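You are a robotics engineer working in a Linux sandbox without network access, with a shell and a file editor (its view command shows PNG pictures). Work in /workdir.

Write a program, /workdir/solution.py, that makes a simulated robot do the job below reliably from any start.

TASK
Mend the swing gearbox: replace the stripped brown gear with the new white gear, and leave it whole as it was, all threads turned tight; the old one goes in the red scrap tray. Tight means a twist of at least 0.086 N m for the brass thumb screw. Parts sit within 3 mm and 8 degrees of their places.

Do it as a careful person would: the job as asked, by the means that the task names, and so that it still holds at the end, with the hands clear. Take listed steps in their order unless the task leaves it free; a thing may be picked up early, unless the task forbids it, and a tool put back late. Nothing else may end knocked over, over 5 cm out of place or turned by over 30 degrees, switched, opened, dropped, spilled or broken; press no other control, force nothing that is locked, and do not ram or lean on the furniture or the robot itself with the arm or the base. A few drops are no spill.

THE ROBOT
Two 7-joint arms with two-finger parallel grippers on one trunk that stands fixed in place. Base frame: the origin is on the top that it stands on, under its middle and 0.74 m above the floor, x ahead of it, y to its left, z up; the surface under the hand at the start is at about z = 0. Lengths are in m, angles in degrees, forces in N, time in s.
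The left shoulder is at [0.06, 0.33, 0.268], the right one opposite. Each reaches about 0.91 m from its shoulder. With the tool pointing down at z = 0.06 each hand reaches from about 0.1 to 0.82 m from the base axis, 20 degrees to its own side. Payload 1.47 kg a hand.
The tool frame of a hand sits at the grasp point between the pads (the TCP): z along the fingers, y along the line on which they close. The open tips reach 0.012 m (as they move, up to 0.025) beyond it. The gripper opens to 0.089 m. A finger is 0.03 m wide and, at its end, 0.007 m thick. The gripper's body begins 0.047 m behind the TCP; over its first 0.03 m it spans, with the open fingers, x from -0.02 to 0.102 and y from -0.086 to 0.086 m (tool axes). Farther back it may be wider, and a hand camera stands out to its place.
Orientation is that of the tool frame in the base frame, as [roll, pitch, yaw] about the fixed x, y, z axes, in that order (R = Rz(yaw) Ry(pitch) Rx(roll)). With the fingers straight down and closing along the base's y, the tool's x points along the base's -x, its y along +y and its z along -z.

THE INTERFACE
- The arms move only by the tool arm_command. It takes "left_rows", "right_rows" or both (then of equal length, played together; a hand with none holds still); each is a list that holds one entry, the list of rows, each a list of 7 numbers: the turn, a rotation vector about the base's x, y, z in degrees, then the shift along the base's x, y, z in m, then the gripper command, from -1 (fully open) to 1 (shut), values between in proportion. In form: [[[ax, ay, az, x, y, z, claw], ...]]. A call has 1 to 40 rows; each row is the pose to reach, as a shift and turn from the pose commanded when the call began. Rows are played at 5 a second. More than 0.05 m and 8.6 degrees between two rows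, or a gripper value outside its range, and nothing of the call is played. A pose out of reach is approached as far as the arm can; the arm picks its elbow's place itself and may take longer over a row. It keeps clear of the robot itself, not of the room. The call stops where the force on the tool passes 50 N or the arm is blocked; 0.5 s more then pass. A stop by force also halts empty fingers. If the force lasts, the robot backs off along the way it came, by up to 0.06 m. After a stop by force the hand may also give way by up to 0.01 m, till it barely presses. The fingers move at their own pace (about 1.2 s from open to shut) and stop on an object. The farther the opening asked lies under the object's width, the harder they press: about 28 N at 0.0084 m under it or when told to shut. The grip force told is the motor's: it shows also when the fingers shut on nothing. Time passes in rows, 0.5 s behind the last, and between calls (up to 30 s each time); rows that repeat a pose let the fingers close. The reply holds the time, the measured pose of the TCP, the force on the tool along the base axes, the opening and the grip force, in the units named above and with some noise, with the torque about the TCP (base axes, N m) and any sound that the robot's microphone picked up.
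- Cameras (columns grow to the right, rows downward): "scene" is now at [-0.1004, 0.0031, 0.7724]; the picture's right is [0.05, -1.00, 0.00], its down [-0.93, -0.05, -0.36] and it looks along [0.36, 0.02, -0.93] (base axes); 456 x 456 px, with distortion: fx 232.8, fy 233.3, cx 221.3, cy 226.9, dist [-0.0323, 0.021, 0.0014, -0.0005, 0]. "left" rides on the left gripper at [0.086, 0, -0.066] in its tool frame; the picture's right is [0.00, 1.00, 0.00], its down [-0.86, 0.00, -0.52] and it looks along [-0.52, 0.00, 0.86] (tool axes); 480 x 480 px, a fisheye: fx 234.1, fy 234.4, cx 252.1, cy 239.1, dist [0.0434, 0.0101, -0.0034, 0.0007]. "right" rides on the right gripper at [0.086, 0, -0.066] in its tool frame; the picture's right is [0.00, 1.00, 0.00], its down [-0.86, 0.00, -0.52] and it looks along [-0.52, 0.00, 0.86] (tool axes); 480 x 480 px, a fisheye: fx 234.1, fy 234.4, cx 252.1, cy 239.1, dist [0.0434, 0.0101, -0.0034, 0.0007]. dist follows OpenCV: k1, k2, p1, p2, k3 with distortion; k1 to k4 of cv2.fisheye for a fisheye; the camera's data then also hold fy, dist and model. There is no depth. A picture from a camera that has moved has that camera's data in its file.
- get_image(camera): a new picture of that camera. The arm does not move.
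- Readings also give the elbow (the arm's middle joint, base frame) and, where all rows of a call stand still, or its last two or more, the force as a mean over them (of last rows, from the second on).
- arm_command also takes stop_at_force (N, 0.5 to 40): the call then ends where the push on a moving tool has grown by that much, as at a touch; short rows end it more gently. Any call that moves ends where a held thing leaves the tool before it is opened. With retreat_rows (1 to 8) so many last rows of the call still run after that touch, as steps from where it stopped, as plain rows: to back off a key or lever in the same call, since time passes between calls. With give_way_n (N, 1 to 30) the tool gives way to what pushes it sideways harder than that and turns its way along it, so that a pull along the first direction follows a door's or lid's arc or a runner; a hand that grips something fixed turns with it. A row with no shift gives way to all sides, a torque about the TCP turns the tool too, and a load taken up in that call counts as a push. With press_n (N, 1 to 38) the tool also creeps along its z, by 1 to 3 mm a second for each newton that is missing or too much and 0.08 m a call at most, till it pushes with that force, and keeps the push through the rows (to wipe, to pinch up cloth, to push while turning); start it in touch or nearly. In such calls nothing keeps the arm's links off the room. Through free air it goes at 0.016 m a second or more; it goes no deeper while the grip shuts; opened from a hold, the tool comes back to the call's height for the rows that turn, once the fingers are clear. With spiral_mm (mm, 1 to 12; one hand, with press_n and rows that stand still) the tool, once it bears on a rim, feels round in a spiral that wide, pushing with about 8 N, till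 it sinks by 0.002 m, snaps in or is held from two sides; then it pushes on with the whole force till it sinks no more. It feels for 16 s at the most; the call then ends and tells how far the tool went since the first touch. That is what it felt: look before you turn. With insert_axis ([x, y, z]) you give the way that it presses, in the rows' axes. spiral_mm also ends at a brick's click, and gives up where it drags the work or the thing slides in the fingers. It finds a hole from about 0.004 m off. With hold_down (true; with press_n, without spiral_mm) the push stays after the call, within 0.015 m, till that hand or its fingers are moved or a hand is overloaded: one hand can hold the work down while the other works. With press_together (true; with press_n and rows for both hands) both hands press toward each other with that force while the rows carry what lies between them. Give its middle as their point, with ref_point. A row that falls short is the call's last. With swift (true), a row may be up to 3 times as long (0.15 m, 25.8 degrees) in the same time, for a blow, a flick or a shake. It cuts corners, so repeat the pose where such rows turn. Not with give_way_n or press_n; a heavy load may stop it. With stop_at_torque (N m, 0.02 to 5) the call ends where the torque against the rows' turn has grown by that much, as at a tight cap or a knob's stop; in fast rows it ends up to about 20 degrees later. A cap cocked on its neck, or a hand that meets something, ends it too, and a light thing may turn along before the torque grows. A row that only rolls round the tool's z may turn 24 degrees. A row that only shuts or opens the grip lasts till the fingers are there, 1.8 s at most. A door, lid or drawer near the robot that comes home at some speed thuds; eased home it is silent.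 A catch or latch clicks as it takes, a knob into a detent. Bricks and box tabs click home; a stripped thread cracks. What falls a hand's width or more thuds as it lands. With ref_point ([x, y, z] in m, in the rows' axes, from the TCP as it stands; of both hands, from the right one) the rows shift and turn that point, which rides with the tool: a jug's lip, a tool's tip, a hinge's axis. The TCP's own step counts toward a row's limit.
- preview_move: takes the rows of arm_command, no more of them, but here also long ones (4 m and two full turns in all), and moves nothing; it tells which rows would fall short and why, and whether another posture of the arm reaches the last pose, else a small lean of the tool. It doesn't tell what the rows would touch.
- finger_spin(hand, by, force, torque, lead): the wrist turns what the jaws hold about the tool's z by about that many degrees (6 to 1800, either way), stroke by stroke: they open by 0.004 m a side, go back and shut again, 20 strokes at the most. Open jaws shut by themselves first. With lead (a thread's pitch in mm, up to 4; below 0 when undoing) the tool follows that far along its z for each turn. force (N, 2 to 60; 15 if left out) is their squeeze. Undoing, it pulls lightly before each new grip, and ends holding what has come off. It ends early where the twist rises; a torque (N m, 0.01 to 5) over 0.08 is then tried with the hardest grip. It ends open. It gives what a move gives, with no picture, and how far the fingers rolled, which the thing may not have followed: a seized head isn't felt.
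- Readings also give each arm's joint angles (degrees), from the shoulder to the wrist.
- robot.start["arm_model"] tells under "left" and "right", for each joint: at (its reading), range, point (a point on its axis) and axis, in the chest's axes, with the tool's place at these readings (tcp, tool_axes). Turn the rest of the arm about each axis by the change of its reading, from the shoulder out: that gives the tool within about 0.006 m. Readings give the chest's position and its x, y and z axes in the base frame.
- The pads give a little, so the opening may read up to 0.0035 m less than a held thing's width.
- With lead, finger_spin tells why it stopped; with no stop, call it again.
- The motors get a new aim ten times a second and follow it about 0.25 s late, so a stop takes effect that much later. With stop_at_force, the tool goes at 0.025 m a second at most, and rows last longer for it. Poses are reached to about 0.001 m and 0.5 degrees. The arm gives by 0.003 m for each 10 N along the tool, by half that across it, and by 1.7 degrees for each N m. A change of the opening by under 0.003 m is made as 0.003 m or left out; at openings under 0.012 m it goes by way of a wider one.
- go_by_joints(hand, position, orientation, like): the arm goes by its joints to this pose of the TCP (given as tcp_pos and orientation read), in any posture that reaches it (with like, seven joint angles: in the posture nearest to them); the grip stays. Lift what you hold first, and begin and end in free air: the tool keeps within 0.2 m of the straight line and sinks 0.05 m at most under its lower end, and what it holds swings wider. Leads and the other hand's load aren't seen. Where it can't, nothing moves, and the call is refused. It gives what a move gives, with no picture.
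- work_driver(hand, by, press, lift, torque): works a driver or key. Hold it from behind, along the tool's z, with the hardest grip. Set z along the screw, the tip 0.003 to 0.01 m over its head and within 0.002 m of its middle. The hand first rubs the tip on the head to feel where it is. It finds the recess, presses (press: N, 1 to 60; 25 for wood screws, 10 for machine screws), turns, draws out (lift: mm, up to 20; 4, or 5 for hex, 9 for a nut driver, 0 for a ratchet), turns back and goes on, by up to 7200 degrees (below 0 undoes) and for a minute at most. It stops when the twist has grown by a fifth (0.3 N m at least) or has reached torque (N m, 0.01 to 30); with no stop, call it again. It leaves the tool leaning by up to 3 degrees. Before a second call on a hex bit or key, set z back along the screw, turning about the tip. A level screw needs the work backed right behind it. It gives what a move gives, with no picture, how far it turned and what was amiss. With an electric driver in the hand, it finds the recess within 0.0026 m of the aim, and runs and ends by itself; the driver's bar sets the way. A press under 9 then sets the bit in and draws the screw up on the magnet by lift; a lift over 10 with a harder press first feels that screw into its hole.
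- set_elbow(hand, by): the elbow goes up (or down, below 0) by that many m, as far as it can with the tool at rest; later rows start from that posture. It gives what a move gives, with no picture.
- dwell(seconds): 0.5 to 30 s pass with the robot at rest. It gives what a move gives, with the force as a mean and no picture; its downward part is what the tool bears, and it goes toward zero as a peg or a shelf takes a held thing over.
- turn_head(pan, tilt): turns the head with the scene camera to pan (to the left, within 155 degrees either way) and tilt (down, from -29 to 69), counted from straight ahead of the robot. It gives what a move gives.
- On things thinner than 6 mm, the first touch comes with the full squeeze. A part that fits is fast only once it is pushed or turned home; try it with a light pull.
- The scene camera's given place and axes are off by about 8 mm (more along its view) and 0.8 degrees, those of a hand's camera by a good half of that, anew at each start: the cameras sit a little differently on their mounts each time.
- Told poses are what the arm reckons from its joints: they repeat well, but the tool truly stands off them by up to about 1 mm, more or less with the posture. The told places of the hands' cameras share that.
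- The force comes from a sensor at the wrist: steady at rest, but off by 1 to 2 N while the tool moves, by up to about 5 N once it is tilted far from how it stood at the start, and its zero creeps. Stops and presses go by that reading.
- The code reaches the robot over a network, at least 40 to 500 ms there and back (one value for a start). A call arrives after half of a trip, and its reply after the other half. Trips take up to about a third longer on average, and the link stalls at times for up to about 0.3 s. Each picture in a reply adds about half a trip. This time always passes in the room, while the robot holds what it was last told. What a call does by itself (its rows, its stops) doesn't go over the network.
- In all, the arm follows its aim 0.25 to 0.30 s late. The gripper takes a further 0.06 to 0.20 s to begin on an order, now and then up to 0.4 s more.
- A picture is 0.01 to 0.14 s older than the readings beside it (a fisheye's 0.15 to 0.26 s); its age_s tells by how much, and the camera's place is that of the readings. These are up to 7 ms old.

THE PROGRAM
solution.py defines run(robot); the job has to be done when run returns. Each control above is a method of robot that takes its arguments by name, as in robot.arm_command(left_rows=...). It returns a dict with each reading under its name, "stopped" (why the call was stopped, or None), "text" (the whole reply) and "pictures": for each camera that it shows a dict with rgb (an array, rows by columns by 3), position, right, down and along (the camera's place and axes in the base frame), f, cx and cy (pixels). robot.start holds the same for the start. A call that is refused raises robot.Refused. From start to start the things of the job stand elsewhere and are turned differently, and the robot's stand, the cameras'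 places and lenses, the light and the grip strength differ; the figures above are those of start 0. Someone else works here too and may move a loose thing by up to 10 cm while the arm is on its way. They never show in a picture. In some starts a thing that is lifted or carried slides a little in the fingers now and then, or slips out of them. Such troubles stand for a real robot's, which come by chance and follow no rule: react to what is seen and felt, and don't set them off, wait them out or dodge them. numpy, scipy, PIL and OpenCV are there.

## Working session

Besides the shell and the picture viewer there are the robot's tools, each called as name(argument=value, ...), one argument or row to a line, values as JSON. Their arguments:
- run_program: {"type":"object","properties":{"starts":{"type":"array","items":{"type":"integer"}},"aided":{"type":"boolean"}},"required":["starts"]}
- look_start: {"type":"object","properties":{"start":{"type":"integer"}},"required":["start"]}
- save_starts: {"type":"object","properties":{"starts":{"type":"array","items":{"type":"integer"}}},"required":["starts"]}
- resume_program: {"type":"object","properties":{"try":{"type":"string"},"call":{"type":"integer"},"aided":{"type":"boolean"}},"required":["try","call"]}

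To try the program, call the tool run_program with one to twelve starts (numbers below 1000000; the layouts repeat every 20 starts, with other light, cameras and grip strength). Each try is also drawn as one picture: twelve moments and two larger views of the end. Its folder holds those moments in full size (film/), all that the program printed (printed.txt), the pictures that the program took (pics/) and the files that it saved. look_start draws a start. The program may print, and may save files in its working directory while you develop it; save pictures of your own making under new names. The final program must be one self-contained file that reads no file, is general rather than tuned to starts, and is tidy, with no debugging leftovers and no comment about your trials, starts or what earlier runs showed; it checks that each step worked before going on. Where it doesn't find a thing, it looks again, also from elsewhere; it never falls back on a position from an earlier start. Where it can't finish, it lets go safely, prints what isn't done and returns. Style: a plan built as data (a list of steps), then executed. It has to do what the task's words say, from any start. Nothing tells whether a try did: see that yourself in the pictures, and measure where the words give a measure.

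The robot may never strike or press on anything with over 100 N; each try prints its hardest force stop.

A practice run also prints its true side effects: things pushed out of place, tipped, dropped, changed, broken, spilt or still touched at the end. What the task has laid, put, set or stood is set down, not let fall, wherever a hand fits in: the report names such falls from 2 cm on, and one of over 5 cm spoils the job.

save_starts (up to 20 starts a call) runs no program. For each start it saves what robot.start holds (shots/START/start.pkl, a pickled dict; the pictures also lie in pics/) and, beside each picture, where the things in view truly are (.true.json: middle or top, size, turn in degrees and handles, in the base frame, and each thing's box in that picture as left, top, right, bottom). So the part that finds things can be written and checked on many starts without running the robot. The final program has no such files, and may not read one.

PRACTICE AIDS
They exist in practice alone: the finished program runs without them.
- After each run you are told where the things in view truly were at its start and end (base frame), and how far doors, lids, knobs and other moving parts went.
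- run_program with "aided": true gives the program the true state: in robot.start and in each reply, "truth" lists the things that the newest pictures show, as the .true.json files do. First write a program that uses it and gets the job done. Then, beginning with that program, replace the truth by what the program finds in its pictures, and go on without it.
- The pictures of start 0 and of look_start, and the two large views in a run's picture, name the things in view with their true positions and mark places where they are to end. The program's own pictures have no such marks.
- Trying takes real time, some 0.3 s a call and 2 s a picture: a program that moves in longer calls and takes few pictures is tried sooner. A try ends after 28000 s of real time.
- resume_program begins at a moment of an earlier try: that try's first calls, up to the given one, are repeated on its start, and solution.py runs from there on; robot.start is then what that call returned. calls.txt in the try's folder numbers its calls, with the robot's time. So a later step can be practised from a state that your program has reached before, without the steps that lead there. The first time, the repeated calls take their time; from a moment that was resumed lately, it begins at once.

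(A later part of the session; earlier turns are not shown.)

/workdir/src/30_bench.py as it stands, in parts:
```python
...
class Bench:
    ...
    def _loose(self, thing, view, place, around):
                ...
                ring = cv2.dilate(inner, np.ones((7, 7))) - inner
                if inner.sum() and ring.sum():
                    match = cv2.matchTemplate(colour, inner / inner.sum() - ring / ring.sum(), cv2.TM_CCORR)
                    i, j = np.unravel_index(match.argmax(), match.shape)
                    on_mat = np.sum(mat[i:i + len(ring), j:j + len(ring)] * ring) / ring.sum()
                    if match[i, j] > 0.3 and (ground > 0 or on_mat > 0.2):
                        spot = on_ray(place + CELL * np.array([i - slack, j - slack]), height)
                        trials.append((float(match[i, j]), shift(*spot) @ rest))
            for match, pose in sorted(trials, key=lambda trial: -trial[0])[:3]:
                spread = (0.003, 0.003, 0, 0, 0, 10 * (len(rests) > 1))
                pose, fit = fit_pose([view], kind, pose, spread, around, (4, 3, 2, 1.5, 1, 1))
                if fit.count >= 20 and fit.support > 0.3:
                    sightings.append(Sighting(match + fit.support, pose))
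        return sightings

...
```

```bash
cd /workdir && sed -n 1420,1823p solution.py
```

```text
    def spot(self, thing, view):
        """Looks for a thing in a view and notes where it is. A screw may have been moved along with its block."""
        seen = self.bench.find(thing, view)
        if seen is None and thing.nest == "block" and self.spot(self.bench.block, view):
            seen = self.bench.find(thing, view)
        if seen is not None:
            self.bench.note(thing, seen)
        return seen is not None

    def views_from(self, stances, opening):
        """Goes to each of these stances that can be reached, and gives the view from there."""
        for stance in stances:
            way = self.planner.way(self.arm.aim, stance, opening, self.grip)
            if way and self.arm.can_follow(way):
                self.travel(stance, opening)
                yield self.arm.look()

    def seek(self, thing):
        opening = 0 if self.grip else LOOKING
        for view in self.views_from(self.planner.lookouts(thing, opening, self.grip), opening):
            if self.spot(thing, view) and (self.grip or thing.is_plain or self.examine(thing, view)):
                return
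        raise Trouble(f"the {thing.name} is nowhere to be seen")

    def examine(self, part, first_view):
        """Measures a part that doesn't plainly stand on the mat. False if it turns out not to be there."""
        views = [*islice(self.views_from(self.planner.side_views(part, LOOKING), LOOKING), 3), first_view][:3]
        seen = self.bench.find_fallen(part, views) if len(views) > 1 else None
        if seen is None:
            part.missed_at += (part.pose,)
        else:
            self.bench.note(part, seen)
            part.doubted = False
        return seen is not None

    def locate(self, part):
        """Looks for a part from here, and from elsewhere if need be. Tells whether the one look was enough."""
        if not self.spot(part, self.arm.look()):
            print(f"The {part.name} isn't where it was. Looking for it.")
            part.missed_at += (part.pose,)
        elif part.is_plain:
            return True
        self.seek(part)
        return False

    def survey(self):
        """Finds the gearbox, measures it and the camera's seat from all sides, then finds the loose things."""
        arm, bench = self.arm, self.bench
        arm.make_ready()
        views = []
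        for stances in (SURVEY, SURVEY_FURTHER):
            for stance in stances:
                self.move(stance)
                views.append(arm.look())
            if bench.find_gearbox(views) and self.measure(views):
                break
        else:
            raise Trouble("the gearbox is nowhere to be seen")
        for thing in (bench.block, bench.tray, bench.new_gear):
            sightings = [seen for seen in (bench.find(thing, view) for view in views) if seen is not None]
            if sightings:
                bench.note(thing, max(sightings, key=lambda seen: seen.merit))
            else:
                self.seek(thing)
        bench.map_out(views)

    def measure(self, views):
        """Adds close views of the gearbox, and tells whether its model fits them."""
        arm, bench = self.arm, self.bench
        bench.map_out(views)
        near = []
        for yaw, ahead in CLOSE_LOOKS:
            stance = within_reach(np.r_[carried(shift(*bench.gearbox[:2, 3]) @ turn(z=yaw), [ahead, 0, 0.15]), yaw, 0])
            if stance is not None and self.planner.is_free(stance, WIDEST):
                self.travel(stance, WIDEST)
                near.append(arm.look())
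        error, support = bench.measure_gearbox(near) if len(near) > 2 and bench.find_gearbox(near) else (None, 0)
        if support < 0.55:
            self.travel(HOME)
            return False
        arm.camera_error = error
        views += near
        for view in views:
            view.correct(error)
        return True

    # -- taking and putting

    def bring(self, part, goal):
        """Brings a part to its seat, the block, the tray or a bare spot of the mat, by other stops if need be."""
        for _ in range(TRIES):
            if self.bench.is_at(part, goal):
                return
            if goal == "seat" and part.kind is SCREW and self.grip is None:
                self.square_cover()
            stop = self.take(part, goal) if self.grip is None else goal
            if not self.put(stop) and not self.set_aside(but=stop):
                raise Trouble(f"there is nowhere to set the {part.name} down")
            self.locate(part)
        if not self.bench.is_at(part, goal):
            raise Trouble(f"the {part.name} didn't get there in {TRIES} tries")

    def take(self, part, goal):
        """Picks a part up. Tells where it can be taken with that grip."""
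        grip, stop = self.planner.choose_grip(part, goal)
        for _ in range(4):
            self.travel(raised(grip.stance, HOVER), grip.hold.opening)
            expected = part.pose
            in_sight = self.locate(part)
            grip, stop = self.planner.choose_grip(part, goal)
            if in_sight and apart(expected, part.pose) < 0.008:
                break
        else:
            raise Mishap(f"the {part.name} doesn't show from close by")
        part.missed_at, part.doubted = (), False
        part.firm = part.firm and apart(part.pose, self.bench.seat_of(part)) < 0.005
        self.reach_for(grip)
        if part.firm and part.kind is SCREW:
            self.unscrew(grip)
        else:
            self.close_on(grip)
            grip.memorise(self.arm.look())
        self.grip, part.nest, part.blocked, self.arm.sounds = grip, "hand", (), ""
        if part.firm:
            self.pull_off(part)
        elif 5 < lean(part.pose) < 45:
            self.move(self.arm.aim + np.r_[0.012 * part.pose[:3, 2], 0, 0], 0.003)
        return stop

    def reach_for(self, grip):
        """Brings the open fingers down on both sides of a part."""
        self.travel(raised(grip.stance, HOVER), grip.hold.opening)
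        if not self.arm.lower(grip.stance, 0.0026, 4):
            self.arm.settle(grip.stance)
        elif self.arm.aim[2] - grip.stance[2] > 0.0025:
            grip.part.blocked += (grip.stance,) * (grip.part.nest == "fallen")
            raise Mishap("the fingers came down on something")

    def close_on(self, grip):
        self.arm.set_fingers(0)
        self.check_hold(grip)
        grip.close_at(self.arm.pose)

    def check_hold(self, grip):
        if not -0.0025 < self.arm.width - grip.hold.width < 0.002:
            self.arm.set_fingers(max(grip.hold.opening, self.arm.width + 0.006))
            raise Mishap(f"the fingers didn't close on the {grip.part.name}")

    def pull_off(self, part):
        start = self.arm.aim
        self.arm.play(between(start, raised(start, 0.018), 0.001))
        self.check_load()
        if self.arm.pose[2, 3] - start[2] < 0.012:
            self.arm.play([start])
            self.arm.set_fingers(self.grip.hold.opening)
            self.let_go_of("seat")
            raise Mishap(f"the {part.name} didn't come off")
        part.firm = False

    def put(self, goal):
        """Sets the load down at a goal and lifts the hand off it. False if it didn't go in and is still held."""
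        arm, bench, grip = self.arm, self.bench, self.grip
        part, holder = grip.part, {"block": bench.block, "tray": bench.tray}.get(goal)
        for _ in range(3):
            if holder:
                self.seek(holder)
            place = self.planner.choose_place(grip, goal)
            if place is None:
                return False
            self.travel(place.hover)
            view = arm.look()
            grip.update(view)
            if holder and not bench.follow(holder, view, (part.kind.shape, view.tool @ grip.held)):
                print(f"The {holder.name} isn't where it was. Looking for it.")
                continue
            place = self.planner.choose_place(grip, goal)
            if place is None:
                return False
            if self.sink(place):
                self.let_go_of(goal if goal in ("seat", "block") else "loose")
                arm.set_fingers(grip.hold.opening)
                self.move(raised(arm.aim, HOVER), 0.01)
                return True
            print(f"The {part.name} didn't go down into its place. Trying again.")
            if not holder and goal != "seat":
                bench.avoid(tool(place.stance))
            self.move(raised(arm.aim, max(place.hover[2] - arm.aim[2], 0.005)), 0.004)
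        return False

    def set_aside(self, but=None):
        """Sets the load down where it can be gripped afresh."""
        goals = (self.grip.part.kind.stand, "mat", "side", "upturned")
        return any(self.put(goal) for goal in goals if goal != but or goal == "mat")

    def sink(self, place):
        """Lowers the load till it bears; if that is too early, feels for the way in. Tells whether it is down."""
        arm, depth = self.arm, place.stance[2]
        self.travel(raised(place.stance, place.entry + 0.006))
        if place.entry:
            arm.settle(arm.aim)
        bears = arm.lower(raised(place.stance, -0.008))
        self.check_load()
        slack = 0.0025 if place.entry else 0.008
        if bears and place.entry and arm.aim[2] - depth > 0.0018:
            if arm.press(6, spiral_mm=3, insert_axis=[0, 0, -1]):
                slack = 0.005
            self.check_load()
            bears = arm.lower(raised(arm.aim, depth - 0.008 - arm.aim[2]))
            self.check_load()
        return bears and arm.aim[2] - depth < slack

    # -- the cover, the screws and the knob

    def square_cover(self):
        """Turns the cover on the shaft till its holes lie over the threads, unless a screw keeps it there."""
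        arm, bench, cover = self.arm, self.bench, self.bench.cover
        if any(screw.nest == "seat" for screw in bench.screws):
            return
        for _ in range(4):
            grip = grip_on(cover, COVER.holds[0], self.planner.usual_yaw)
            self.travel(raised(grip.stance, HOVER), grip.hold.opening)
            if not self.spot(cover, arm.look()) or cover.nest != "seat":
                raise Trouble("the cover isn't on the gearbox")
            off = wrapped(heading(cover.pose) - heading(bench.gearbox))
            if abs(off) < 0.8:
                return
            self.reach_for(grip)
            self.close_on(grip)
            arm.play(between(arm.aim, facing(arm.aim, arm.aim[3] - off), 1, 2))
            arm.set_fingers(grip.hold.opening)
        self.move(raised(arm.aim, HOVER), 0.01)

    def regrip(self, grip, yaw):
        """Opens the fingers, turns the hand round a screw to this yaw and grips it afresh."""
        arm = self.arm
        stance = grip_on(grip.part, grip.hold, yaw).stance
        way = [arm.aim, *between(arm.aim, stance, 0.003, 22), stance, stance]
        arm.play(way, [grip.hold.opening] * (len(way) - 1) + [0])
        self.check_hold(grip)
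        grip.close_at(arm.pose)

    def turn_screw(self, screw, yaw, pace=22, **options):
        """Turns the gripped screw till the hand faces this yaw, following its thread. Tells whether that was stopped.

        On the way in it leans on the screw a little. A push from the side shows that the hand is off the screw's axis.
        """
        arm, start = self.arm, self.arm.aim
        first = raised(start, -0.001 * (yaw < start[3]))
        last = raised(facing(first, yaw), PITCH * (yaw - start[3]) / 360)
        stopped = arm.play(between(first, last, 1, pace), **options)
        if not stopped:
            arm.give_way()
        height = self.height_of(screw) + PITCH * (arm.aim[3] - start[3]) / 360
        screw.pose = self.bench.seat_of(screw) @ shift(z=np.clip(height, 0, screw.rise))
        return stopped

    def height_of(self, part):
        return part.pose[2, 3] - self.bench.seat_of(part)[2, 3]

    def unscrew(self, grip):
        """Turns a screw out till a light pull lifts it. Each pull is made with a fresh grip, so that it doesn't jam."""
        screw = grip.part
        low, high = self.planner.stroke(grip.stance, screw)
        for _ in range(int(360 * (THREAD_TURNS + 4) / (high - low))):
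            self.regrip(grip, low)
            if self.height_of(screw) > screw.rise - 0.2 * PITCH:
                grip.memorise(self.arm.look())
                screw.firm = self.arm.is_held_down()
                if not screw.firm:
                    return
            self.turn_screw(screw, high)
        self.arm.set_fingers(grip.hold.opening)
        raise Mishap(f"the {screw.name} didn't come off its thread")

    def start_thread(self, screw):
        """Turns a screw in by a turn or so, till it withstands a light pull."""
        self.bring(screw, "seat")
        grip = grip_on(screw, SCREW.holds[0], self.planner.usual_yaw)
        low, high = self.planner.stroke(grip.stance, screw)
        self.reach_for(grip)
        self.regrip(grip, high)
        for _ in range(3):
            for _ in range(int(np.ceil(400 / (high - low)))):
                self.turn_screw(screw, low)
                self.regrip(grip, high)
            screw.firm = self.arm.is_held_down()
            if screw.firm:
                break
            self.arm.lower(raised(self.arm.aim, -0.008))
            screw.pose = self.bench.seat_of(screw) @ shift(z=screw.rise)
        self.arm.set_fingers(grip.hold.opening)
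        self.move(raised(self.arm.aim, HOVER), 0.01)
        if not screw.firm:
            raise Trouble(f"the {screw.name} doesn't catch its thread")

    def tighten(self, screw):
        """Turns a screw down till it bears on the cover, then twists it tight and looks that it is down."""
        arm = self.arm
        for _ in range(3):
            grip = grip_on(screw, SCREW.holds[0], self.planner.usual_yaw)
            low, high = self.planner.stroke(grip.stance, screw)
            self.reach_for(grip)
            while self.height_of(screw) > 1.2 * PITCH:
                self.regrip(grip, high)
                if self.turn_screw(screw, low):
                    break
            for _ in range(int(3 * 360 / (high - low))):
                self.regrip(grip, high)
                if self.turn_screw(screw, low, 10, stop_at_torque=0.08):
                    break
            tight = False
            for _ in range(4):
                arm.set_fingers(grip.hold.opening)
                self.move(grip_on(screw, grip.hold, high - 20).stance)
                tight = arm.twist(TIGHT)
                if tight:
                    break
            arm.set_fingers(grip.hold.opening)
            self.move(raised(arm.aim, HOVER), 0.01)
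            self.travel(raised(grip.stance, HOVER))
            if self.spot(screw, arm.look()) and tight and self.height_of(screw) < SEATED:
                return
        raise Trouble(f"the {screw.name} doesn't get tight")

    def press_home(self, knob):
        """Presses the knob down with the shut fingertips till it snaps on."""
        arm = self.arm
        self.bring(knob, "seat")
        top = np.r_[carried(self.bench.seat_of(knob), [0, 0, KNOB.height + tip_reach(0)]), self.planner.usual_yaw, 0]
        self.travel(raised(top, 0.02), 0)
        for force in (25, 38, 38):
            arm.settle(raised(top, 0.008))
            arm.lower(raised(top, -0.004), 0.001)
            arm.press(force, 12)
            self.move(raised(top, 0.02), 0.005)
            knob.firm = "snap" in arm.sounds
            if knob.firm:
                return
        raise Trouble("the knob doesn't snap on")

    def inspect(self):
        """Looks that the gearbox is whole and that the old gear lies in the tray."""
        bench = self.bench
        for part in (bench.knob, *bench.screws, bench.cover):
            self.locate(part)
            if part.nest != "seat" or self.height_of(part) > SEATED:
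                raise Trouble(f"the {part.name} isn't in its place")
        self.seek(bench.tray)
        self.seek(bench.old_gear)
        if not bench.is_at(bench.old_gear, "tray"):
            self.bring(bench.old_gear, "tray")

    def stand_clear(self):
        """Sets down what is still held and lifts the hand away."""
        arm = self.arm
        with suppress(Trouble, arm.robot.Refused):
            if self.grip:
                self.set_aside()
        if arm.opening == 0 and arm.width > 0.003:
            arm.lower(raised(arm.aim, -arm.aim[2]), 0.004)
            arm.set_fingers(arm.width + 0.01)
        arm.go(raised(arm.aim, max(HOME[2] - arm.aim[2], 0)), 0.015)


# ---------------------------------------------------------------------------- the plan

def make_plan(bench):
    """The job as a list of steps: what is to be done, the skill that does it, and what that is given."""
    near, far = bench.screws
    return [
        ("find the gearbox, the screw block, the tray and the white gear", Mender.survey),
        ("pull the knob off", Mender.bring, bench.knob, "mat"),
        ("take the near screw out", Mender.bring, near, "block"),
        ("take the far screw out", Mender.bring, far, "block"),
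        ("lift the cover off", Mender.bring, bench.cover, "mat"),
        ("put the brown gear in the scrap tray", Mender.bring, bench.old_gear, "tray"),
        ("fit the white gear", Mender.bring, bench.new_gear, "seat"),
        ("put the cover on", Mender.bring, bench.cover, "seat"),
        ("put the far screw in", Mender.bring, far, "seat"),
        ("start the far screw's thread", Mender.start_thread, far),
        ("put the near screw in", Mender.bring, near, "seat"),
        ("start the near screw's thread", Mender.start_thread, near),
        ("tighten the near screw", Mender.tighten, near),
        ("tighten the far screw", Mender.tighten, far),
        ("put the knob on", Mender.bring, bench.knob, "seat"),
        ("press the knob home", Mender.press_home, bench.knob),
        ("check the work", Mender.inspect),
    ]


def run(robot):
    mender = Mender(robot)
    plan = make_plan(mender.bench)
    for index, (task, skill, *arguments) in enumerate(plan):
        try:
            mender.carry_out(skill, *arguments)
        except (Trouble, robot.Refused) as trouble:
            print(f"Stopped: {trouble}.")
            print("Not done: " + "; ".join(step[0] for step in plan[index:]) + ".")
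            break
        print(f"Done: {task}.")
    with suppress(robot.Refused):
        mender.stand_clear()
```

```bash
cd /workdir && tail -c 200 src/20_view.py | cat -A | tail -3; head -3 src/30_bench.py | cat -A; sed -i 's/\btrials\b/matches/g; s/key=lambda trial: -trial\[0\]/key=lambda pair: -pair[0]/' src/30_bench.py; printf '\n' >> src/20_view.py; dev/build.sh; grep -n -B3 -A1 "^# ------" solution.py | grep -v "^--" | awk '{print substr($0,1,60)}' | head -60; grep -n "matches" solution.py; awk 'length>120' solution.py | wc -l
```

```text
    if seen.sum() < 60:$
        return 0.0$
    return float(sample(view.colours[kind.colour], view.pixels(points[seen])[None]).mean())$
$
# ---------------------------------------------------------------------------- what is known of the bench$
$
1824 solution.py
23-    """Something went wrong that another try may put righ
24-
25-
26:# -------------------------------------------------------
27-
102-    return np.clip((value - low) / (high - low), 0, 1)
103-
104-
105:# ------------------------------------------------------
106-
218-    return -max(a[0].depth(a[1], b[0].points(b[1])).max(
219-
220-
221:# ------------------------------------------------------
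222-
365-        return (TRAY_WALLS if self.kind is TRAY else sel
366-
367-
368:# ------------------------------------------------------
369-
576-    return float(sample(view.colours[kind.colour], view.
577-
578-
579:# ------------------------------------------------------
580-
884-        return True
885-
886-
887:# ------------------------------------------------------
888-
1054-        return "rose to the torque" in self.reply["text
1055-
1056-
1057:# -----------------------------------------------------
1058-
1345-        return low, high
1346-
1347-
1348:# -----------------------------------------------------
1349-
1783-        arm.go(raised(arm.aim, max(HOME[2] - arm.aim[2]
1784-
1785-
1786:# -----------------------------------------------------
1787-
821:            matches = []
833:                        matches.append((float(match[i, j]), shift(*spot) @ rest))
834:            for match, pose in sorted(matches, key=lambda pair: -pair[0])[:3]:
0
```

run_program(
  starts=[46,47,48,49,50,51,52,53,54,55,56,57],
  aided=false,
)

```text
start 46: the program ran to its end; ended at 1014 s after 459 calls; force stops 0; side effects: none; picture: runs/027_start46/film.png
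truly, at the start (base frame, m): white gear middle [0.373, -0.099, 0.013], turned -129.0 degrees; cream gearbox cover middle [0.273, -0.083, 0.081], turned -90.0 degrees; brass thumb screw middle [0.233, -0.07, 0.081], turned -90.0 degrees; brass thumb screw middle [0.313, -0.07, 0.081], turned -90.0 degrees; black swing knob middle [0.273, -0.07, 0.105], turned -90.0 degrees; red scrap tray top [0.253, 0.185, 0.004], turned -90.0 degrees; leaflet middle [0.512, 0.051, 0.133], turned -91.0 degrees; red scrap tray middle [0.253, 0.185, 0.012], turned -90.0 degrees; black dimmer knob middle [0.303, 0.345, 0.008], turned -90.0 degrees; screw block middle [0.318, -0.305, 0.009], turned -90.0 degrees; blue regulator knob middle [0.303, 0.405, 0.008], turned -55.0 degrees; cream fan regulator middle [0.223, 0.375, 0.02], turned -90.0 degrees; grey dimmer module middle [0.303, 0.47, 0.02], turned -90.0 degrees; white socket module middle [0.223, 0.46, 0.015], turned -90.0 degrees
truly, at the end (base frame, m): white gear middle [0.273, -0.07, 0.069], turned 157.0 degrees; cream gearbox cover middle [0.273, -0.083, 0.081], turned -90.0 degrees; brass thumb screw middle [0.233, -0.07, 0.081], turned 37.0 degrees; brass thumb screw middle [0.313, -0.07, 0.081], turned 16.0 degrees; black swing knob middle [0.273, -0.07, 0.105], turned -90.0 degrees; stripped brown gear middle [0.254, 0.185, 0.017], turned -90.0 degrees; red scrap tray top [0.253, 0.185, 0.004], turned -90.0 degrees; red scrap tray middle [0.253, 0.185, 0.012], turned -90.0 degrees; leaflet middle [0.512, 0.051, 0.133], turned -91.0 degrees; white socket module middle [0.223, 0.46, 0.015], turned -90.0 degrees; black dimmer knob middle [0.303, 0.345, 0.008], turned -90.0 degrees; grey dimmer module middle [0.303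, 0.47, 0.02], turned -90.0 degrees; cream fan regulator middle [0.223, 0.375, 0.02], turned -90.0 degrees; blue regulator knob middle [0.303, 0.405, 0.008], turned -55.0 degrees; fan switchboard middle [0.283, 0.65, 0.023], turned -90.0 degrees
Done: find the gearbox, the screw block, the tray and the white gear.
Done: pull the knob off.
Done: take the near screw out.
Done: take the far screw out.
Done: lift the cover off.
Done: put the brown gear in the scrap tray.
Done: fit the white gear.
Done: put the cover on.
Done: put the far screw in.
Done: start the far screw's thread.
Done: put the near screw in.
Done: start the near screw's thread.
Done: tighten the near screw.
Done: tighten the far screw.
Done: put the knob on.
Done: press the knob home.
Done: check the work.

start 47: the program ran to its end; ended at 958 s after 512 calls; force stops 0; side effects: none; picture: runs/027_start47/film.png
truly, at the start (base frame, m): white gear middle [0.331, -0.145, 0.013], turned 81.0 degrees; cream gearbox cover middle [0.273, -0.083, 0.081], turned -90.0 degrees; brass thumb screw middle [0.233, -0.07, 0.081], turned -90.0 degrees; brass thumb screw middle [0.313, -0.07, 0.081], turned -90.0 degrees; black swing knob middle [0.273, -0.07, 0.105], turned -90.0 degrees; red scrap tray top [0.253, 0.185, 0.004], turned -90.0 degrees; leaflet middle [0.538, 0.045, 0.133], turned -101.0 degrees; screw block middle [0.318, -0.305, 0.009], turned -90.0 degrees; red scrap tray middle [0.253, 0.185, 0.012], turned -90.0 degrees; black dimmer knob middle [0.303, 0.345, 0.008], turned -90.0 degrees
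truly, at the end (base frame, m): white gear middle [0.273, -0.07, 0.069], turned 110.0 degrees; cream gearbox cover middle [0.273, -0.083, 0.081], turned -90.0 degrees; brass thumb screw middle [0.233, -0.07, 0.081], turned 29.0 degrees; brass thumb screw middle [0.313, -0.07, 0.081], turned 14.0 degrees; black swing knob middle [0.273, -0.07, 0.105], turned -90.0 degrees; stripped brown gear middle [0.253, 0.184, 0.017], turned -90.0 degrees; red scrap tray top [0.253, 0.185, 0.004], turned -90.0 degrees; red scrap tray middle [0.253, 0.185, 0.012], turned -90.0 degrees; white socket module middle [0.223, 0.46, 0.015], turned -90.0 degrees; black dimmer knob middle [0.303, 0.345, 0.008], turned -90.0 degrees; grey dimmer module middle [0.303, 0.47, 0.02], turned -90.0 degrees; leaflet middle [0.538, 0.045, 0.133], turned -101.0 degrees; cream fan regulator middle [0.223, 0.375, 0.02], turned -90.0 degrees; blue regulator knob middle [0.303, 0.405, 0.008], turned -55.0 degrees; fan switchboard middle [0.283, 0.65, 0.023], turned -90.0 degrees
Done: find the gearbox, the screw block, the tray and the white gear.
Done: pull the knob off.
Done: take the near screw out.
Done: take the far screw out.
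Done: lift the cover off.
Done: put the brown gear in the scrap tray.
Mishap: the fingers didn't close on the white gear.
Done: fit the white gear.
Done: put the cover on.
Done: put the far screw in.
Done: start the far screw's thread.
Done: put the near screw in.
Done: start the near screw's thread.
Done: tighten the near screw.
Done: tighten the far screw.
Done: put the knob on.
Done: press the knob home.
Done: check the work.

start 48: the program ran to its end; ended at 934 s after 468 calls; force stops 0; side effects: none; picture: runs/027_start48/film.png
truly, at the start (base frame, m): white gear middle [0.115, -0.043, 0.013], turned -120.0 degrees; cream gearbox cover middle [0.273, -0.083, 0.081], turned -90.0 degrees; brass thumb screw middle [0.233, -0.07, 0.081], turned -90.0 degrees; brass thumb screw middle [0.313, -0.07, 0.081], turned -90.0 degrees; black swing knob middle [0.273, -0.07, 0.105], turned -90.0 degrees; red scrap tray top [0.253, 0.185, 0.004], turned -90.0 degrees; red scrap tray middle [0.253, 0.185, 0.012], turned -90.0 degrees; leaflet middle [0.513, -0.093, 0.133], turned -90.0 degrees; screw block middle [0.318, -0.305, 0.009], turned -90.0 degrees; black dimmer knob middle [0.303, 0.345, 0.008], turned -90.0 degrees; cream fan regulator middle [0.223, 0.375, 0.02], turned -90.0 degrees; blue regulator knob middle [0.303, 0.405, 0.008], turned -55.0 degrees; grey dimmer module middle [0.303, 0.47, 0.02], turned -90.0 degrees
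truly, at the end (base frame, m): white gear middle [0.273, -0.07, 0.069], turned -104.0 degrees; cream gearbox cover middle [0.272, -0.083, 0.081], turned -90.0 degrees; brass thumb screw middle [0.233, -0.07, 0.081], turned 40.0 degrees; brass thumb screw middle [0.313, -0.07, 0.081], turned 11.0 degrees; black swing knob middle [0.273, -0.07, 0.105], turned -90.0 degrees; stripped brown gear middle [0.253, 0.185, 0.017], turned -90.0 degrees; red scrap tray top [0.253, 0.185, 0.004], turned -90.0 degrees; red scrap tray middle [0.253, 0.185, 0.012], turned -90.0 degrees; white socket module middle [0.223, 0.46, 0.015], turned -90.0 degrees; black dimmer knob middle [0.303, 0.345, 0.008], turned -90.0 degrees; grey dimmer module middle [0.303, 0.47, 0.02], turned -90.0 degrees; cream fan regulator middle [0.223, 0.375, 0.02], turned -90.0 degrees; blue regulator knob middle [0.303, 0.405, 0.008], turned -55.0 degrees; fan switchboard middle [0.283, 0.65, 0.023], turned -90.0 degrees; leaflet middle [0.513, -0.093, 0.133], turned -90.0 degrees
Done: find the gearbox, the screw block, the tray and the white gear.
Done: pull the knob off.
Done: take the near screw out.
Done: take the far screw out.
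Done: lift the cover off.
Done: put the brown gear in the scrap tray.
Done: fit the white gear.
Done: put the cover on.
Done: put the far screw in.
Done: start the far screw's thread.
Done: put the near screw in.
Done: start the near screw's thread.
Done: tighten the near screw.
Done: tighten the far screw.
Done: put the knob on.
Done: press the knob home.
Done: check the work.

start 49: the program ran to its end; ended at 948 s after 507 calls; force stops 0; side effects: none; picture: runs/027_start49/film.png
truly, at the start (base frame, m): white gear middle [0.187, -0.226, 0.013], turned 35.0 degrees; cream gearbox cover middle [0.323, -0.133, 0.081], turned -90.0 degrees; brass thumb screw middle [0.283, -0.12, 0.081], turned -90.0 degrees; brass thumb screw middle [0.363, -0.12, 0.081], turned -90.0 degrees; black swing knob middle [0.323, -0.12, 0.105], turned -90.0 degrees; red scrap tray top [0.303, 0.135, 0.004], turned -90.0 degrees; red scrap tray middle [0.303, 0.135, 0.012], turned -90.0 degrees; black dimmer knob middle [0.353, 0.295, 0.008], turned -90.0 degrees; screw block middle [0.368, -0.355, 0.009], turned -90.0 degrees; leaflet middle [0.616, -0.207, 0.133], turned -88.0 degrees; cream fan regulator middle [0.273, 0.325, 0.02], turned -90.0 degrees; blue regulator knob middle [0.353, 0.355, 0.008], turned -55.0 degrees
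truly, at the end (base frame, m): white gear middle [0.323, -0.12, 0.069], turned -41.0 degrees; cream gearbox cover middle [0.323, -0.133, 0.081], turned -89.0 degrees; brass thumb screw middle [0.283, -0.12, 0.081], turned 36.0 degrees; brass thumb screw middle [0.363, -0.12, 0.081], turned 37.0 degrees; black swing knob middle [0.323, -0.12, 0.105], turned -91.0 degrees; stripped brown gear middle [0.303, 0.134, 0.017], turned -90.0 degrees; red scrap tray top [0.303, 0.135, 0.004], turned -90.0 degrees; red scrap tray middle [0.303, 0.135, 0.012], turned -90.0 degrees; black dimmer knob middle [0.353, 0.295, 0.008], turned -90.0 degrees; white socket module middle [0.273, 0.41, 0.015], turned -90.0 degrees; cream fan regulator middle [0.273, 0.325, 0.02], turned -90.0 degrees; fan switchboard middle [0.333, 0.6, 0.023], turned -90.0 degrees; grey dimmer module middle [0.353, 0.42, 0.02], turned -90.0 degrees; blue regulator knob middle [0.353, 0.355, 0.008], turned -55.0 degrees
Done: find the gearbox, the screw block, the tray and the white gear.
Done: pull the knob off.
Done: take the near screw out.
Done: take the far screw out.
Done: lift the cover off.
Done: put the brown gear in the scrap tray.
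Done: fit the white gear.
Done: put the cover on.
Done: put the far screw in.
Done: start the far screw's thread.
Done: put the near screw in.
Done: start the near screw's thread.
Done: tighten the near screw.
Done: tighten the far screw.
Done: put the knob on.
Done: press the knob home.
Done: check the work.

start 50: the program ran to its end; ended at 398 s after 217 calls; force stops 7, the hardest at 58 N; side effects: none; picture: runs/027_start50/film.png
truly, at the start (base frame, m): white gear middle [0.463, 0.012, 0.013], turned 28.0 degrees; cream gearbox cover middle [0.323, -0.133, 0.081], turned -90.0 degrees; brass thumb screw middle [0.283, -0.12, 0.081], turned -90.0 degrees; brass thumb screw middle [0.363, -0.12, 0.081], turned -90.0 degrees; black swing knob middle [0.323, -0.12, 0.105], turned -90.0 degrees; red scrap tray top [0.303, 0.135, 0.004], turned -90.0 degrees; leaflet middle [0.57, -0.232, 0.133], turned -90.0 degrees; screw block middle [0.368, -0.355, 0.009], turned -90.0 degrees; red scrap tray middle [0.303, 0.135, 0.012], turned -90.0 degrees; black dimmer knob middle [0.353, 0.295, 0.008], turned -90.0 degrees; cream fan regulator middle [0.273, 0.325, 0.02], turned -90.0 degrees
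truly, at the end (base frame, m): black crank gear middle [0.323, -0.144, 0.055], turned -90.0 degrees; white gear middle [0.463, 0.012, 0.013], turned 28.0 degrees; cream gearbox cover middle [0.168, 0.025, 0.009], turned -89.0 degrees; brass thumb screw middle [0.369, -0.377, 0.024], turned -103.0 degrees; brass thumb screw middle [0.369, -0.333, 0.024], turned -92.0 degrees; black swing knob middle [0.219, -0.07, 0.01], turned -90.0 degrees; stripped brown gear middle [0.323, -0.119, 0.069], turned -86.0 degrees; red scrap tray top [0.303, 0.135, 0.004], turned -90.0 degrees; leaflet middle [0.57, -0.232, 0.133], turned -90.0 degrees; white socket module middle [0.273, 0.41, 0.015], turned -90.0 degrees; screw block middle [0.368, -0.355, 0.009], turned -90.0 degrees; fan switchboard middle [0.333, 0.6, 0.023], turned -90.0 degrees; red scrap tray middle [0.303, 0.135, 0.012], turned -90.0 degrees; grey dimmer module middle [0.353, 0.42, 0.02], turned -90.0 degrees; cream fan regulator middle [0.273, 0.325, 0.02], turned -90.0 degrees; blue regulator knob middle [0.353, 0.355, 0.008], turned -55.0 degrees
Done: find the gearbox, the screw block, the tray and the white gear.
Done: pull the knob off.
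Done: take the near screw out.
Done: take the far screw out.
Done: lift the cover off.
Mishap: the brown gear slipped out of the fingers.
Mishap: the arm fell short.
Mishap: the arm fell short.
Mishap: the arm fell short.
Mishap: the arm fell short.
Mishap: the arm fell short.
Mishap: the arm fell short.
Mishap: the arm fell short.
Stopped: it went wrong 8 times.
Not done: put the brown gear in the scrap tray; fit the white gear; put the cover on; put the far screw in; start the far screw's thread; put the near screw in; start the near screw's thread; tighten the near screw; tighten the far screw; put the knob on; press the knob home; check the work.

start 51: the program ran to its end; ended at 936 s after 474 calls; force stops 0; side effects: none; picture: runs/027_start51/film.png
truly, at the start (base frame, m): white gear middle [0.265, 0.053, 0.013], turned 31.0 degrees; cream gearbox cover middle [0.323, -0.033, 0.081], turned -90.0 degrees; brass thumb screw middle [0.283, -0.02, 0.081], turned -90.0 degrees; brass thumb screw middle [0.363, -0.02, 0.081], turned -90.0 degrees; black swing knob middle [0.323, -0.02, 0.105], turned -90.0 degrees; red scrap tray top [0.303, 0.235, 0.004], turned -90.0 degrees; leaflet middle [0.601, -0.108, 0.133], turned -86.0 degrees; red scrap tray middle [0.303, 0.235, 0.012], turned -90.0 degrees; screw block middle [0.368, -0.255, 0.009], turned -90.0 degrees; black dimmer knob middle [0.353, 0.395, 0.008], turned -90.0 degrees; cream fan regulator middle [0.273, 0.425, 0.02], turned -90.0 degrees; blue regulator knob middle [0.353, 0.455, 0.008], turned -55.0 degrees; grey dimmer module middle [0.353, 0.52, 0.02], turned -90.0 degrees; white socket module middle [0.273, 0.51, 0.015], turned -90.0 degrees
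truly, at the end (base frame, m): white gear middle [0.323, -0.02, 0.069], turned -144.0 degrees; cream gearbox cover middle [0.323, -0.033, 0.08], turned -90.0 degrees; brass thumb screw middle [0.283, -0.02, 0.081], turned -3.0 degrees; brass thumb screw middle [0.363, -0.02, 0.081], turned 20.0 degrees; black swing knob middle [0.323, -0.02, 0.105], turned -91.0 degrees; stripped brown gear middle [0.303, 0.235, 0.017], turned -90.0 degrees; red scrap tray top [0.303, 0.235, 0.004], turned -90.0 degrees; red scrap tray middle [0.303, 0.235, 0.012], turned -90.0 degrees; white socket module middle [0.273, 0.51, 0.015], turned -90.0 degrees; black dimmer knob middle [0.353, 0.395, 0.008], turned -90.0 degrees; cream fan regulator middle [0.273, 0.425, 0.02], turned -90.0 degrees; grey dimmer module middle [0.353, 0.52, 0.02], turned -90.0 degrees; blue regulator knob middle [0.353, 0.455, 0.008], turned -55.0 degrees; fan switchboard middle [0.333, 0.7, 0.023], turned -90.0 degrees
Done: find the gearbox, the screw block, the tray and the white gear.
Done: pull the knob off.
Done: take the near screw out.
Done: take the far screw out.
Mishap: the cover slipped out of the fingers.
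Mishap: the arm fell short.
Done: lift the cover off.
Done: put the brown gear in the scrap tray.
Done: fit the white gear.
Done: put the cover on.
Done: put the far screw in.
Done: start the far screw's thread.
Done: put the near screw in.
Done: start the near screw's thread.
Done: tighten the near screw.
Done: tighten the far screw.
Done: put the knob on.
Done: press the knob home.
Done: check the work.

start 52: the program ran to its end; ended at 958 s after 491 calls; force stops 0; side effects: none; picture: runs/027_start52/film.png
truly, at the start (base frame, m): white gear middle [0.316, -0.168, 0.013], turned 156.0 degrees; cream gearbox cover middle [0.323, -0.033, 0.081], turned -90.0 degrees; brass thumb screw middle [0.283, -0.02, 0.081], turned -90.0 degrees; brass thumb screw middle [0.363, -0.02, 0.081], turned -90.0 degrees; black swing knob middle [0.323, -0.02, 0.105], turned -90.0 degrees; red scrap tray top [0.226, -0.017, 0.004], turned 100.0 degrees; leaflet middle [0.587, -0.015, 0.133], turned -103.0 degrees; screw block middle [0.368, -0.255, 0.009], turned -90.0 degrees; red scrap tray middle [0.226, -0.017, 0.012], turned 100.0 degrees
truly, at the end (base frame, m): white gear middle [0.323, -0.02, 0.069], turned 155.0 degrees; cream gearbox cover middle [0.324, -0.033, 0.081], turned -90.0 degrees; brass thumb screw middle [0.283, -0.02, 0.081], turned 35.0 degrees; brass thumb screw middle [0.363, -0.02, 0.081], turned 22.0 degrees; black swing knob middle [0.323, -0.02, 0.105], turned -90.0 degrees; stripped brown gear middle [0.224, -0.003, 0.017], turned -75.0 degrees; red scrap tray top [0.226, -0.017, 0.004], turned 100.0 degrees; red scrap tray middle [0.226, -0.017, 0.012], turned 100.0 degrees; white socket module middle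 [0.273, 0.51, 0.015], turned -90.0 degrees; cream fan regulator middle [0.273, 0.425, 0.02], turned -90.0 degrees; screw block middle [0.368, -0.255, 0.009], turned -90.0 degrees; grey dimmer module middle [0.353, 0.52, 0.02], turned -90.0 degrees; blue regulator knob middle [0.353, 0.455, 0.008], turned -55.0 degrees; black dimmer knob middle [0.353, 0.395, 0.008], turned -90.0 degrees; leaflet middle [0.587, -0.015, 0.133], turned -103.0 degrees; fan switchboard middle [0.333, 0.7, 0.023], turned -90.0 degrees
Done: find the gearbox, the screw block, the tray and the white gear.
Done: pull the knob off.
Done: take the near screw out.
Done: take the far screw out.
Done: lift the cover off.
The scrap tray isn't where it was. Looking for it.
Done: put the brown gear in the scrap tray.
Done: fit the white gear.
Done: put the cover on.
Done: put the far screw in.
Done: start the far screw's thread.
Done: put the near screw in.
Done: start the near screw's thread.
Done: tighten the near screw.
Done: tighten the far screw.
Done: put the knob on.
Done: press the knob home.
Done: check the work.

start 53: the program ran to its end; ended at 1251 s after 824 calls; force stops 0; side effects: none; picture: runs/027_start53/film.png
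truly, at the start (base frame, m): white gear middle [0.117, -0.207, 0.013], turned -165.0 degrees; cream gearbox cover middle [0.323, -0.033, 0.081], turned -90.0 degrees; brass thumb screw middle [0.283, -0.02, 0.081], turned -90.0 degrees; brass thumb screw middle [0.363, -0.02, 0.081], turned -90.0 degrees; black swing knob middle [0.323, -0.02, 0.105], turned -90.0 degrees; red scrap tray top [0.303, 0.235, 0.004], turned -90.0 degrees; red scrap tray middle [0.303, 0.235, 0.012], turned -90.0 degrees; screw block middle [0.368, -0.255, 0.009], turned -90.0 degrees; leaflet middle [0.611, 0.023, 0.133], turned -92.0 degrees; black dimmer knob middle [0.353, 0.395, 0.008], turned -90.0 degrees; cream fan regulator middle [0.273, 0.425, 0.02], turned -90.0 degrees; blue regulator knob middle [0.353, 0.455, 0.008], turned -55.0 degrees
truly, at the end (base frame, m): white gear middle [0.323, -0.02, 0.069], turned 104.0 degrees; cream gearbox cover middle [0.323, -0.033, 0.081], turned -89.0 degrees; brass thumb screw middle [0.283, -0.02, 0.081], turned -2.0 degrees; brass thumb screw middle [0.363, -0.02, 0.081], turned 19.0 degrees; black swing knob middle [0.323, -0.02, 0.105], turned -90.0 degrees; stripped brown gear middle [0.303, 0.234, 0.017], turned -91.0 degrees; red scrap tray top [0.303, 0.235, 0.004], turned -90.0 degrees; red scrap tray middle [0.303, 0.235, 0.012], turned -90.0 degrees; white socket module middle [0.273, 0.51, 0.015], turned -90.0 degrees; black dimmer knob middle [0.353, 0.395, 0.008], turned -90.0 degrees; cream fan regulator middle [0.273, 0.425, 0.02], turned -90.0 degrees; grey dimmer module middle [0.353, 0.52, 0.02], turned -90.0 degrees; blue regulator knob middle [0.353, 0.455, 0.008], turned -55.0 degrees; leaflet middle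 [0.611, 0.023, 0.133], turned -92.0 degrees; fan switchboard middle [0.333, 0.7, 0.023], turned -90.0 degrees
Done: find the gearbox, the screw block, the tray and the white gear.
Done: pull the knob off.
Done: take the near screw out.
Done: take the far screw out.
Done: lift the cover off.
Done: put the brown gear in the scrap tray.
Done: fit the white gear.
Done: put the cover on.
Done: put the far screw in.
Done: start the far screw's thread.
Mishap: the near screw slipped out of the fingers.
Done: put the near screw in.
Done: start the near screw's thread.
Done: tighten the near screw.
Done: tighten the far screw.
Done: put the knob on.
Done: press the knob home.
Done: check the work.

start 54: the program ran to its end; ended at 904 s after 481 calls; force stops 0; side effects: none; picture: runs/027_start54/film.png
truly, at the start (base frame, m): white gear middle [0.153, -0.185, 0.013], turned 85.0 degrees; cream gearbox cover middle [0.323, -0.133, 0.081], turned -90.0 degrees; brass thumb screw middle [0.283, -0.12, 0.081], turned -90.0 degrees; brass thumb screw middle [0.363, -0.12, 0.081], turned -90.0 degrees; black swing knob middle [0.323, -0.12, 0.105], turned -90.0 degrees; red scrap tray top [0.303, 0.135, 0.004], turned -90.0 degrees; leaflet middle [0.598, -0.207, 0.133], turned -88.0 degrees; screw block middle [0.368, -0.355, 0.009], turned -90.0 degrees; red scrap tray middle [0.303, 0.135, 0.012], turned -90.0 degrees; black dimmer knob middle [0.353, 0.295, 0.008], turned -90.0 degrees
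truly, at the end (base frame, m): white gear middle [0.323, -0.12, 0.069], turned 26.0 degrees; cream gearbox cover middle [0.323, -0.133, 0.081], turned -90.0 degrees; brass thumb screw middle [0.283, -0.12, 0.081], turned 23.0 degrees; brass thumb screw middle [0.363, -0.12, 0.081], turned 36.0 degrees; black swing knob middle [0.323, -0.12, 0.105], turned -89.0 degrees; stripped brown gear middle [0.303, 0.135, 0.017], turned -90.0 degrees; red scrap tray top [0.303, 0.135, 0.004], turned -90.0 degrees; red scrap tray middle [0.303, 0.135, 0.012], turned -90.0 degrees; black dimmer knob middle [0.353, 0.295, 0.008], turned -90.0 degrees; white socket module middle [0.273, 0.41, 0.015], turned -90.0 degrees; cream fan regulator middle [0.273, 0.325, 0.02], turned -90.0 degrees; fan switchboard middle [0.333, 0.6, 0.023], turned -90.0 degrees; grey dimmer module middle [0.353, 0.42, 0.02], turned -90.0 degrees; blue regulator knob middle [0.353, 0.355, 0.008], turned -55.0 degrees; leaflet middle [0.598, -0.207, 0.133], turned -88.0 degrees
Done: find the gearbox, the screw block, the tray and the white gear.
Done: pull the knob off.
Done: take the near screw out.
Done: take the far screw out.
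Done: lift the cover off.
Done: put the brown gear in the scrap tray.
Done: fit the white gear.
Done: put the cover on.
Done: put the far screw in.
Done: start the far screw's thread.
Done: put the near screw in.
Done: start the near screw's thread.
Done: tighten the near screw.
Done: tighten the far screw.
Done: put the knob on.
Done: press the knob home.
Done: check the work.

start 55: the program ran to its end; ended at 917 s after 474 calls; force stops 0; side effects: none; picture: runs/027_start55/film.png
truly, at the start (base frame, m): white gear middle [0.203, -0.088, 0.013], turned 36.0 degrees; cream gearbox cover middle [0.323, -0.033, 0.081], turned -90.0 degrees; brass thumb screw middle [0.283, -0.02, 0.081], turned -90.0 degrees; brass thumb screw middle [0.363, -0.02, 0.081], turned -90.0 degrees; black swing knob middle [0.323, -0.02, 0.105], turned -90.0 degrees; red scrap tray top [0.197, 0.018, 0.004], turned 1.0 degrees; leaflet middle [0.535, 0.012, 0.133], turned -87.0 degrees; red scrap tray middle [0.197, 0.018, 0.012], turned 1.0 degrees; screw block middle [0.368, -0.255, 0.009], turned -90.0 degrees; black dimmer knob middle [0.353, 0.395, 0.008], turned -90.0 degrees; cream fan regulator middle [0.273, 0.425, 0.02], turned -90.0 degrees
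truly, at the end (base frame, m): white gear middle [0.323, -0.02, 0.069], turned 37.0 degrees; cream gearbox cover middle [0.323, -0.033, 0.081], turned -90.0 degrees; brass thumb screw middle [0.283, -0.02, 0.081], turned 41.0 degrees; brass thumb screw middle [0.363, -0.02, 0.081], turned 20.0 degrees; black swing knob middle [0.323, -0.02, 0.105], turned -89.0 degrees; stripped brown gear middle [0.197, 0.016, 0.017], turned -90.0 degrees; red scrap tray top [0.197, 0.018, 0.004], turned 1.0 degrees; red scrap tray middle [0.197, 0.018, 0.012], turned 1.0 degrees; white socket module middle [0.273, 0.51, 0.015], turned -90.0 degrees; cream fan regulator middle [0.273, 0.425, 0.02], turned -90.0 degrees; grey dimmer module middle [0.353, 0.52, 0.02], turned -90.0 degrees; blue regulator knob middle [0.353, 0.455, 0.008], turned -55.0 degrees; black dimmer knob middle [0.353, 0.395, 0.008], turned -90.0 degrees; leaflet middle [0.535, 0.012, 0.133], turned -87.0 degrees; screw block middle [0.368, -0.255, 0.009], turned -90.0 degrees; fan switchboard middle [0.333, 0.7, 0.023], turned -90.0 degrees
Done: find the gearbox, the screw block, the tray and the white gear.
Done: pull the knob off.
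Done: take the near screw out.
Done: take the far screw out.
Done: lift the cover off.
Done: put the brown gear in the scrap tray.
Done: fit the white gear.
Done: put the cover on.
Done: put the far screw in.
Done: start the far screw's thread.
Done: put the near screw in.
Done: start the near screw's thread.
Done: tighten the near screw.
Done: tighten the far screw.
Done: put the knob on.
Done: press the knob home.
Done: check the work.

start 56: the program ran to its end; ended at 1133 s after 520 calls; force stops 0; side effects: none; picture: runs/027_start56/film.png
truly, at the start (base frame, m): white gear middle [0.103, -0.161, 0.013], turned 130.0 degrees; cream gearbox cover middle [0.323, -0.033, 0.081], turned -90.0 degrees; brass thumb screw middle [0.283, -0.02, 0.081], turned -90.0 degrees; brass thumb screw middle [0.363, -0.02, 0.081], turned -90.0 degrees; black swing knob middle [0.323, -0.02, 0.105], turned -90.0 degrees; red scrap tray top [0.303, 0.235, 0.004], turned -90.0 degrees; leaflet middle [0.511, 0.104, 0.133], turned -89.0 degrees; red scrap tray middle [0.303, 0.235, 0.012], turned -90.0 degrees; black dimmer knob middle [0.353, 0.395, 0.008], turned -90.0 degrees; cream fan regulator middle [0.273, 0.425, 0.02], turned -90.0 degrees; screw block middle [0.368, -0.255, 0.009], turned -90.0 degrees; blue regulator knob middle [0.353, 0.455, 0.008], turned -55.0 degrees
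truly, at the end (base frame, m): white gear middle [0.323, -0.02, 0.069], turned 131.0 degrees; cream gearbox cover middle [0.324, -0.033, 0.081], turned -90.0 degrees; brass thumb screw middle [0.283, -0.02, 0.081], turned 27.0 degrees; brass thumb screw middle [0.363, -0.02, 0.081], turned 19.0 degrees; black swing knob middle [0.323, -0.02, 0.105], turned -90.0 degrees; stripped brown gear middle [0.303, 0.234, 0.017], turned -120.0 degrees; red scrap tray top [0.303, 0.235, 0.004], turned -90.0 degrees; red scrap tray middle [0.303, 0.235, 0.012], turned -90.0 degrees; leaflet middle [0.511, 0.104, 0.133], turned -89.0 degrees; white socket module middle [0.273, 0.51, 0.015], turned -90.0 degrees; black dimmer knob middle [0.353, 0.395, 0.008], turned -90.0 degrees; cream fan regulator middle [0.273, 0.425, 0.02], turned -90.0 degrees; grey dimmer module middle [0.353, 0.52, 0.02], turned -90.0 degrees; blue regulator knob middle [0.353, 0.455, 0.008], turned -55.0 degrees; fan switchboard middle [0.333, 0.7, 0.023], turned -90.0 degrees
Done: find the gearbox, the screw block, the tray and the white gear.
Done: pull the knob off.
Done: take the near screw out.
Done: take the far screw out.
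Done: lift the cover off.
Mishap: the brown gear slipped out of the fingers.
Done: put the brown gear in the scrap tray.
Done: fit the white gear.
Done: put the cover on.
Done: put the far screw in.
Done: start the far screw's thread.
Done: put the near screw in.
Done: start the near screw's thread.
Done: tighten the near screw.
Done: tighten the far screw.
Done: put the knob on.
Done: press the knob home.
Done: check the work.

start 57: the program ran to its end; ended at 1031 s after 475 calls; force stops 0; side effects: none; picture: runs/027_start57/film.png
truly, at the start (base frame, m): white gear middle [0.419, -0.188, 0.013], turned 172.0 degrees; cream gearbox cover middle [0.323, -0.233, 0.081], turned -90.0 degrees; brass thumb screw middle [0.283, -0.22, 0.081], turned -90.0 degrees; brass thumb screw middle [0.363, -0.22, 0.081], turned -90.0 degrees; black swing knob middle [0.323, -0.22, 0.105], turned -90.0 degrees; red scrap tray top [0.303, 0.035, 0.004], turned -90.0 degrees; screw block middle [0.368, -0.455, 0.009], turned -90.0 degrees; red scrap tray middle [0.303, 0.035, 0.012], turned -90.0 degrees; black dimmer knob middle [0.353, 0.195, 0.008], turned -90.0 degrees
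truly, at the end (base frame, m): white gear middle [0.323, -0.22, 0.069], turned 94.0 degrees; cream gearbox cover middle [0.323, -0.233, 0.081], turned -90.0 degrees; brass thumb screw middle [0.283, -0.22, 0.081], turned 51.0 degrees; brass thumb screw middle [0.363, -0.22, 0.081], turned 41.0 degrees; black swing knob middle [0.323, -0.22, 0.105], turned -91.0 degrees; stripped brown gear middle [0.303, 0.035, 0.017], turned -89.0 degrees; red scrap tray top [0.303, 0.035, 0.004], turned -90.0 degrees; red scrap tray middle [0.303, 0.035, 0.012], turned -90.0 degrees; black dimmer knob middle [0.353, 0.195, 0.008], turned -90.0 degrees; fan switchboard middle [0.333, 0.5, 0.023], turned -90.0 degrees; cream fan regulator middle [0.273, 0.225, 0.02], turned -90.0 degrees; blue regulator knob middle [0.353, 0.255, 0.008], turned -55.0 degrees; white socket module middle [0.273, 0.31, 0.015], turned -90.0 degrees; grey dimmer module middle [0.353, 0.32, 0.02], turned -90.0 degrees; leaflet middle [0.589, -0.248, 0.133], turned -78.0 degrees
Done: find the gearbox, the screw block, the tray and the white gear.
Done: pull the knob off.
Done: take the near screw out.
Done: take the far screw out.
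Done: lift the cover off.
Done: put the brown gear in the scrap tray.
Done: fit the white gear.
Done: put the cover on.
Done: put the far screw in.
Done: start the far screw's thread.
Done: put the near screw in.
Done: start the near screw's thread.
Done: tighten the near screw.
Done: tighten the far screw.
Done: put the knob on.
Done: press the knob home.
Done: check the work.
```

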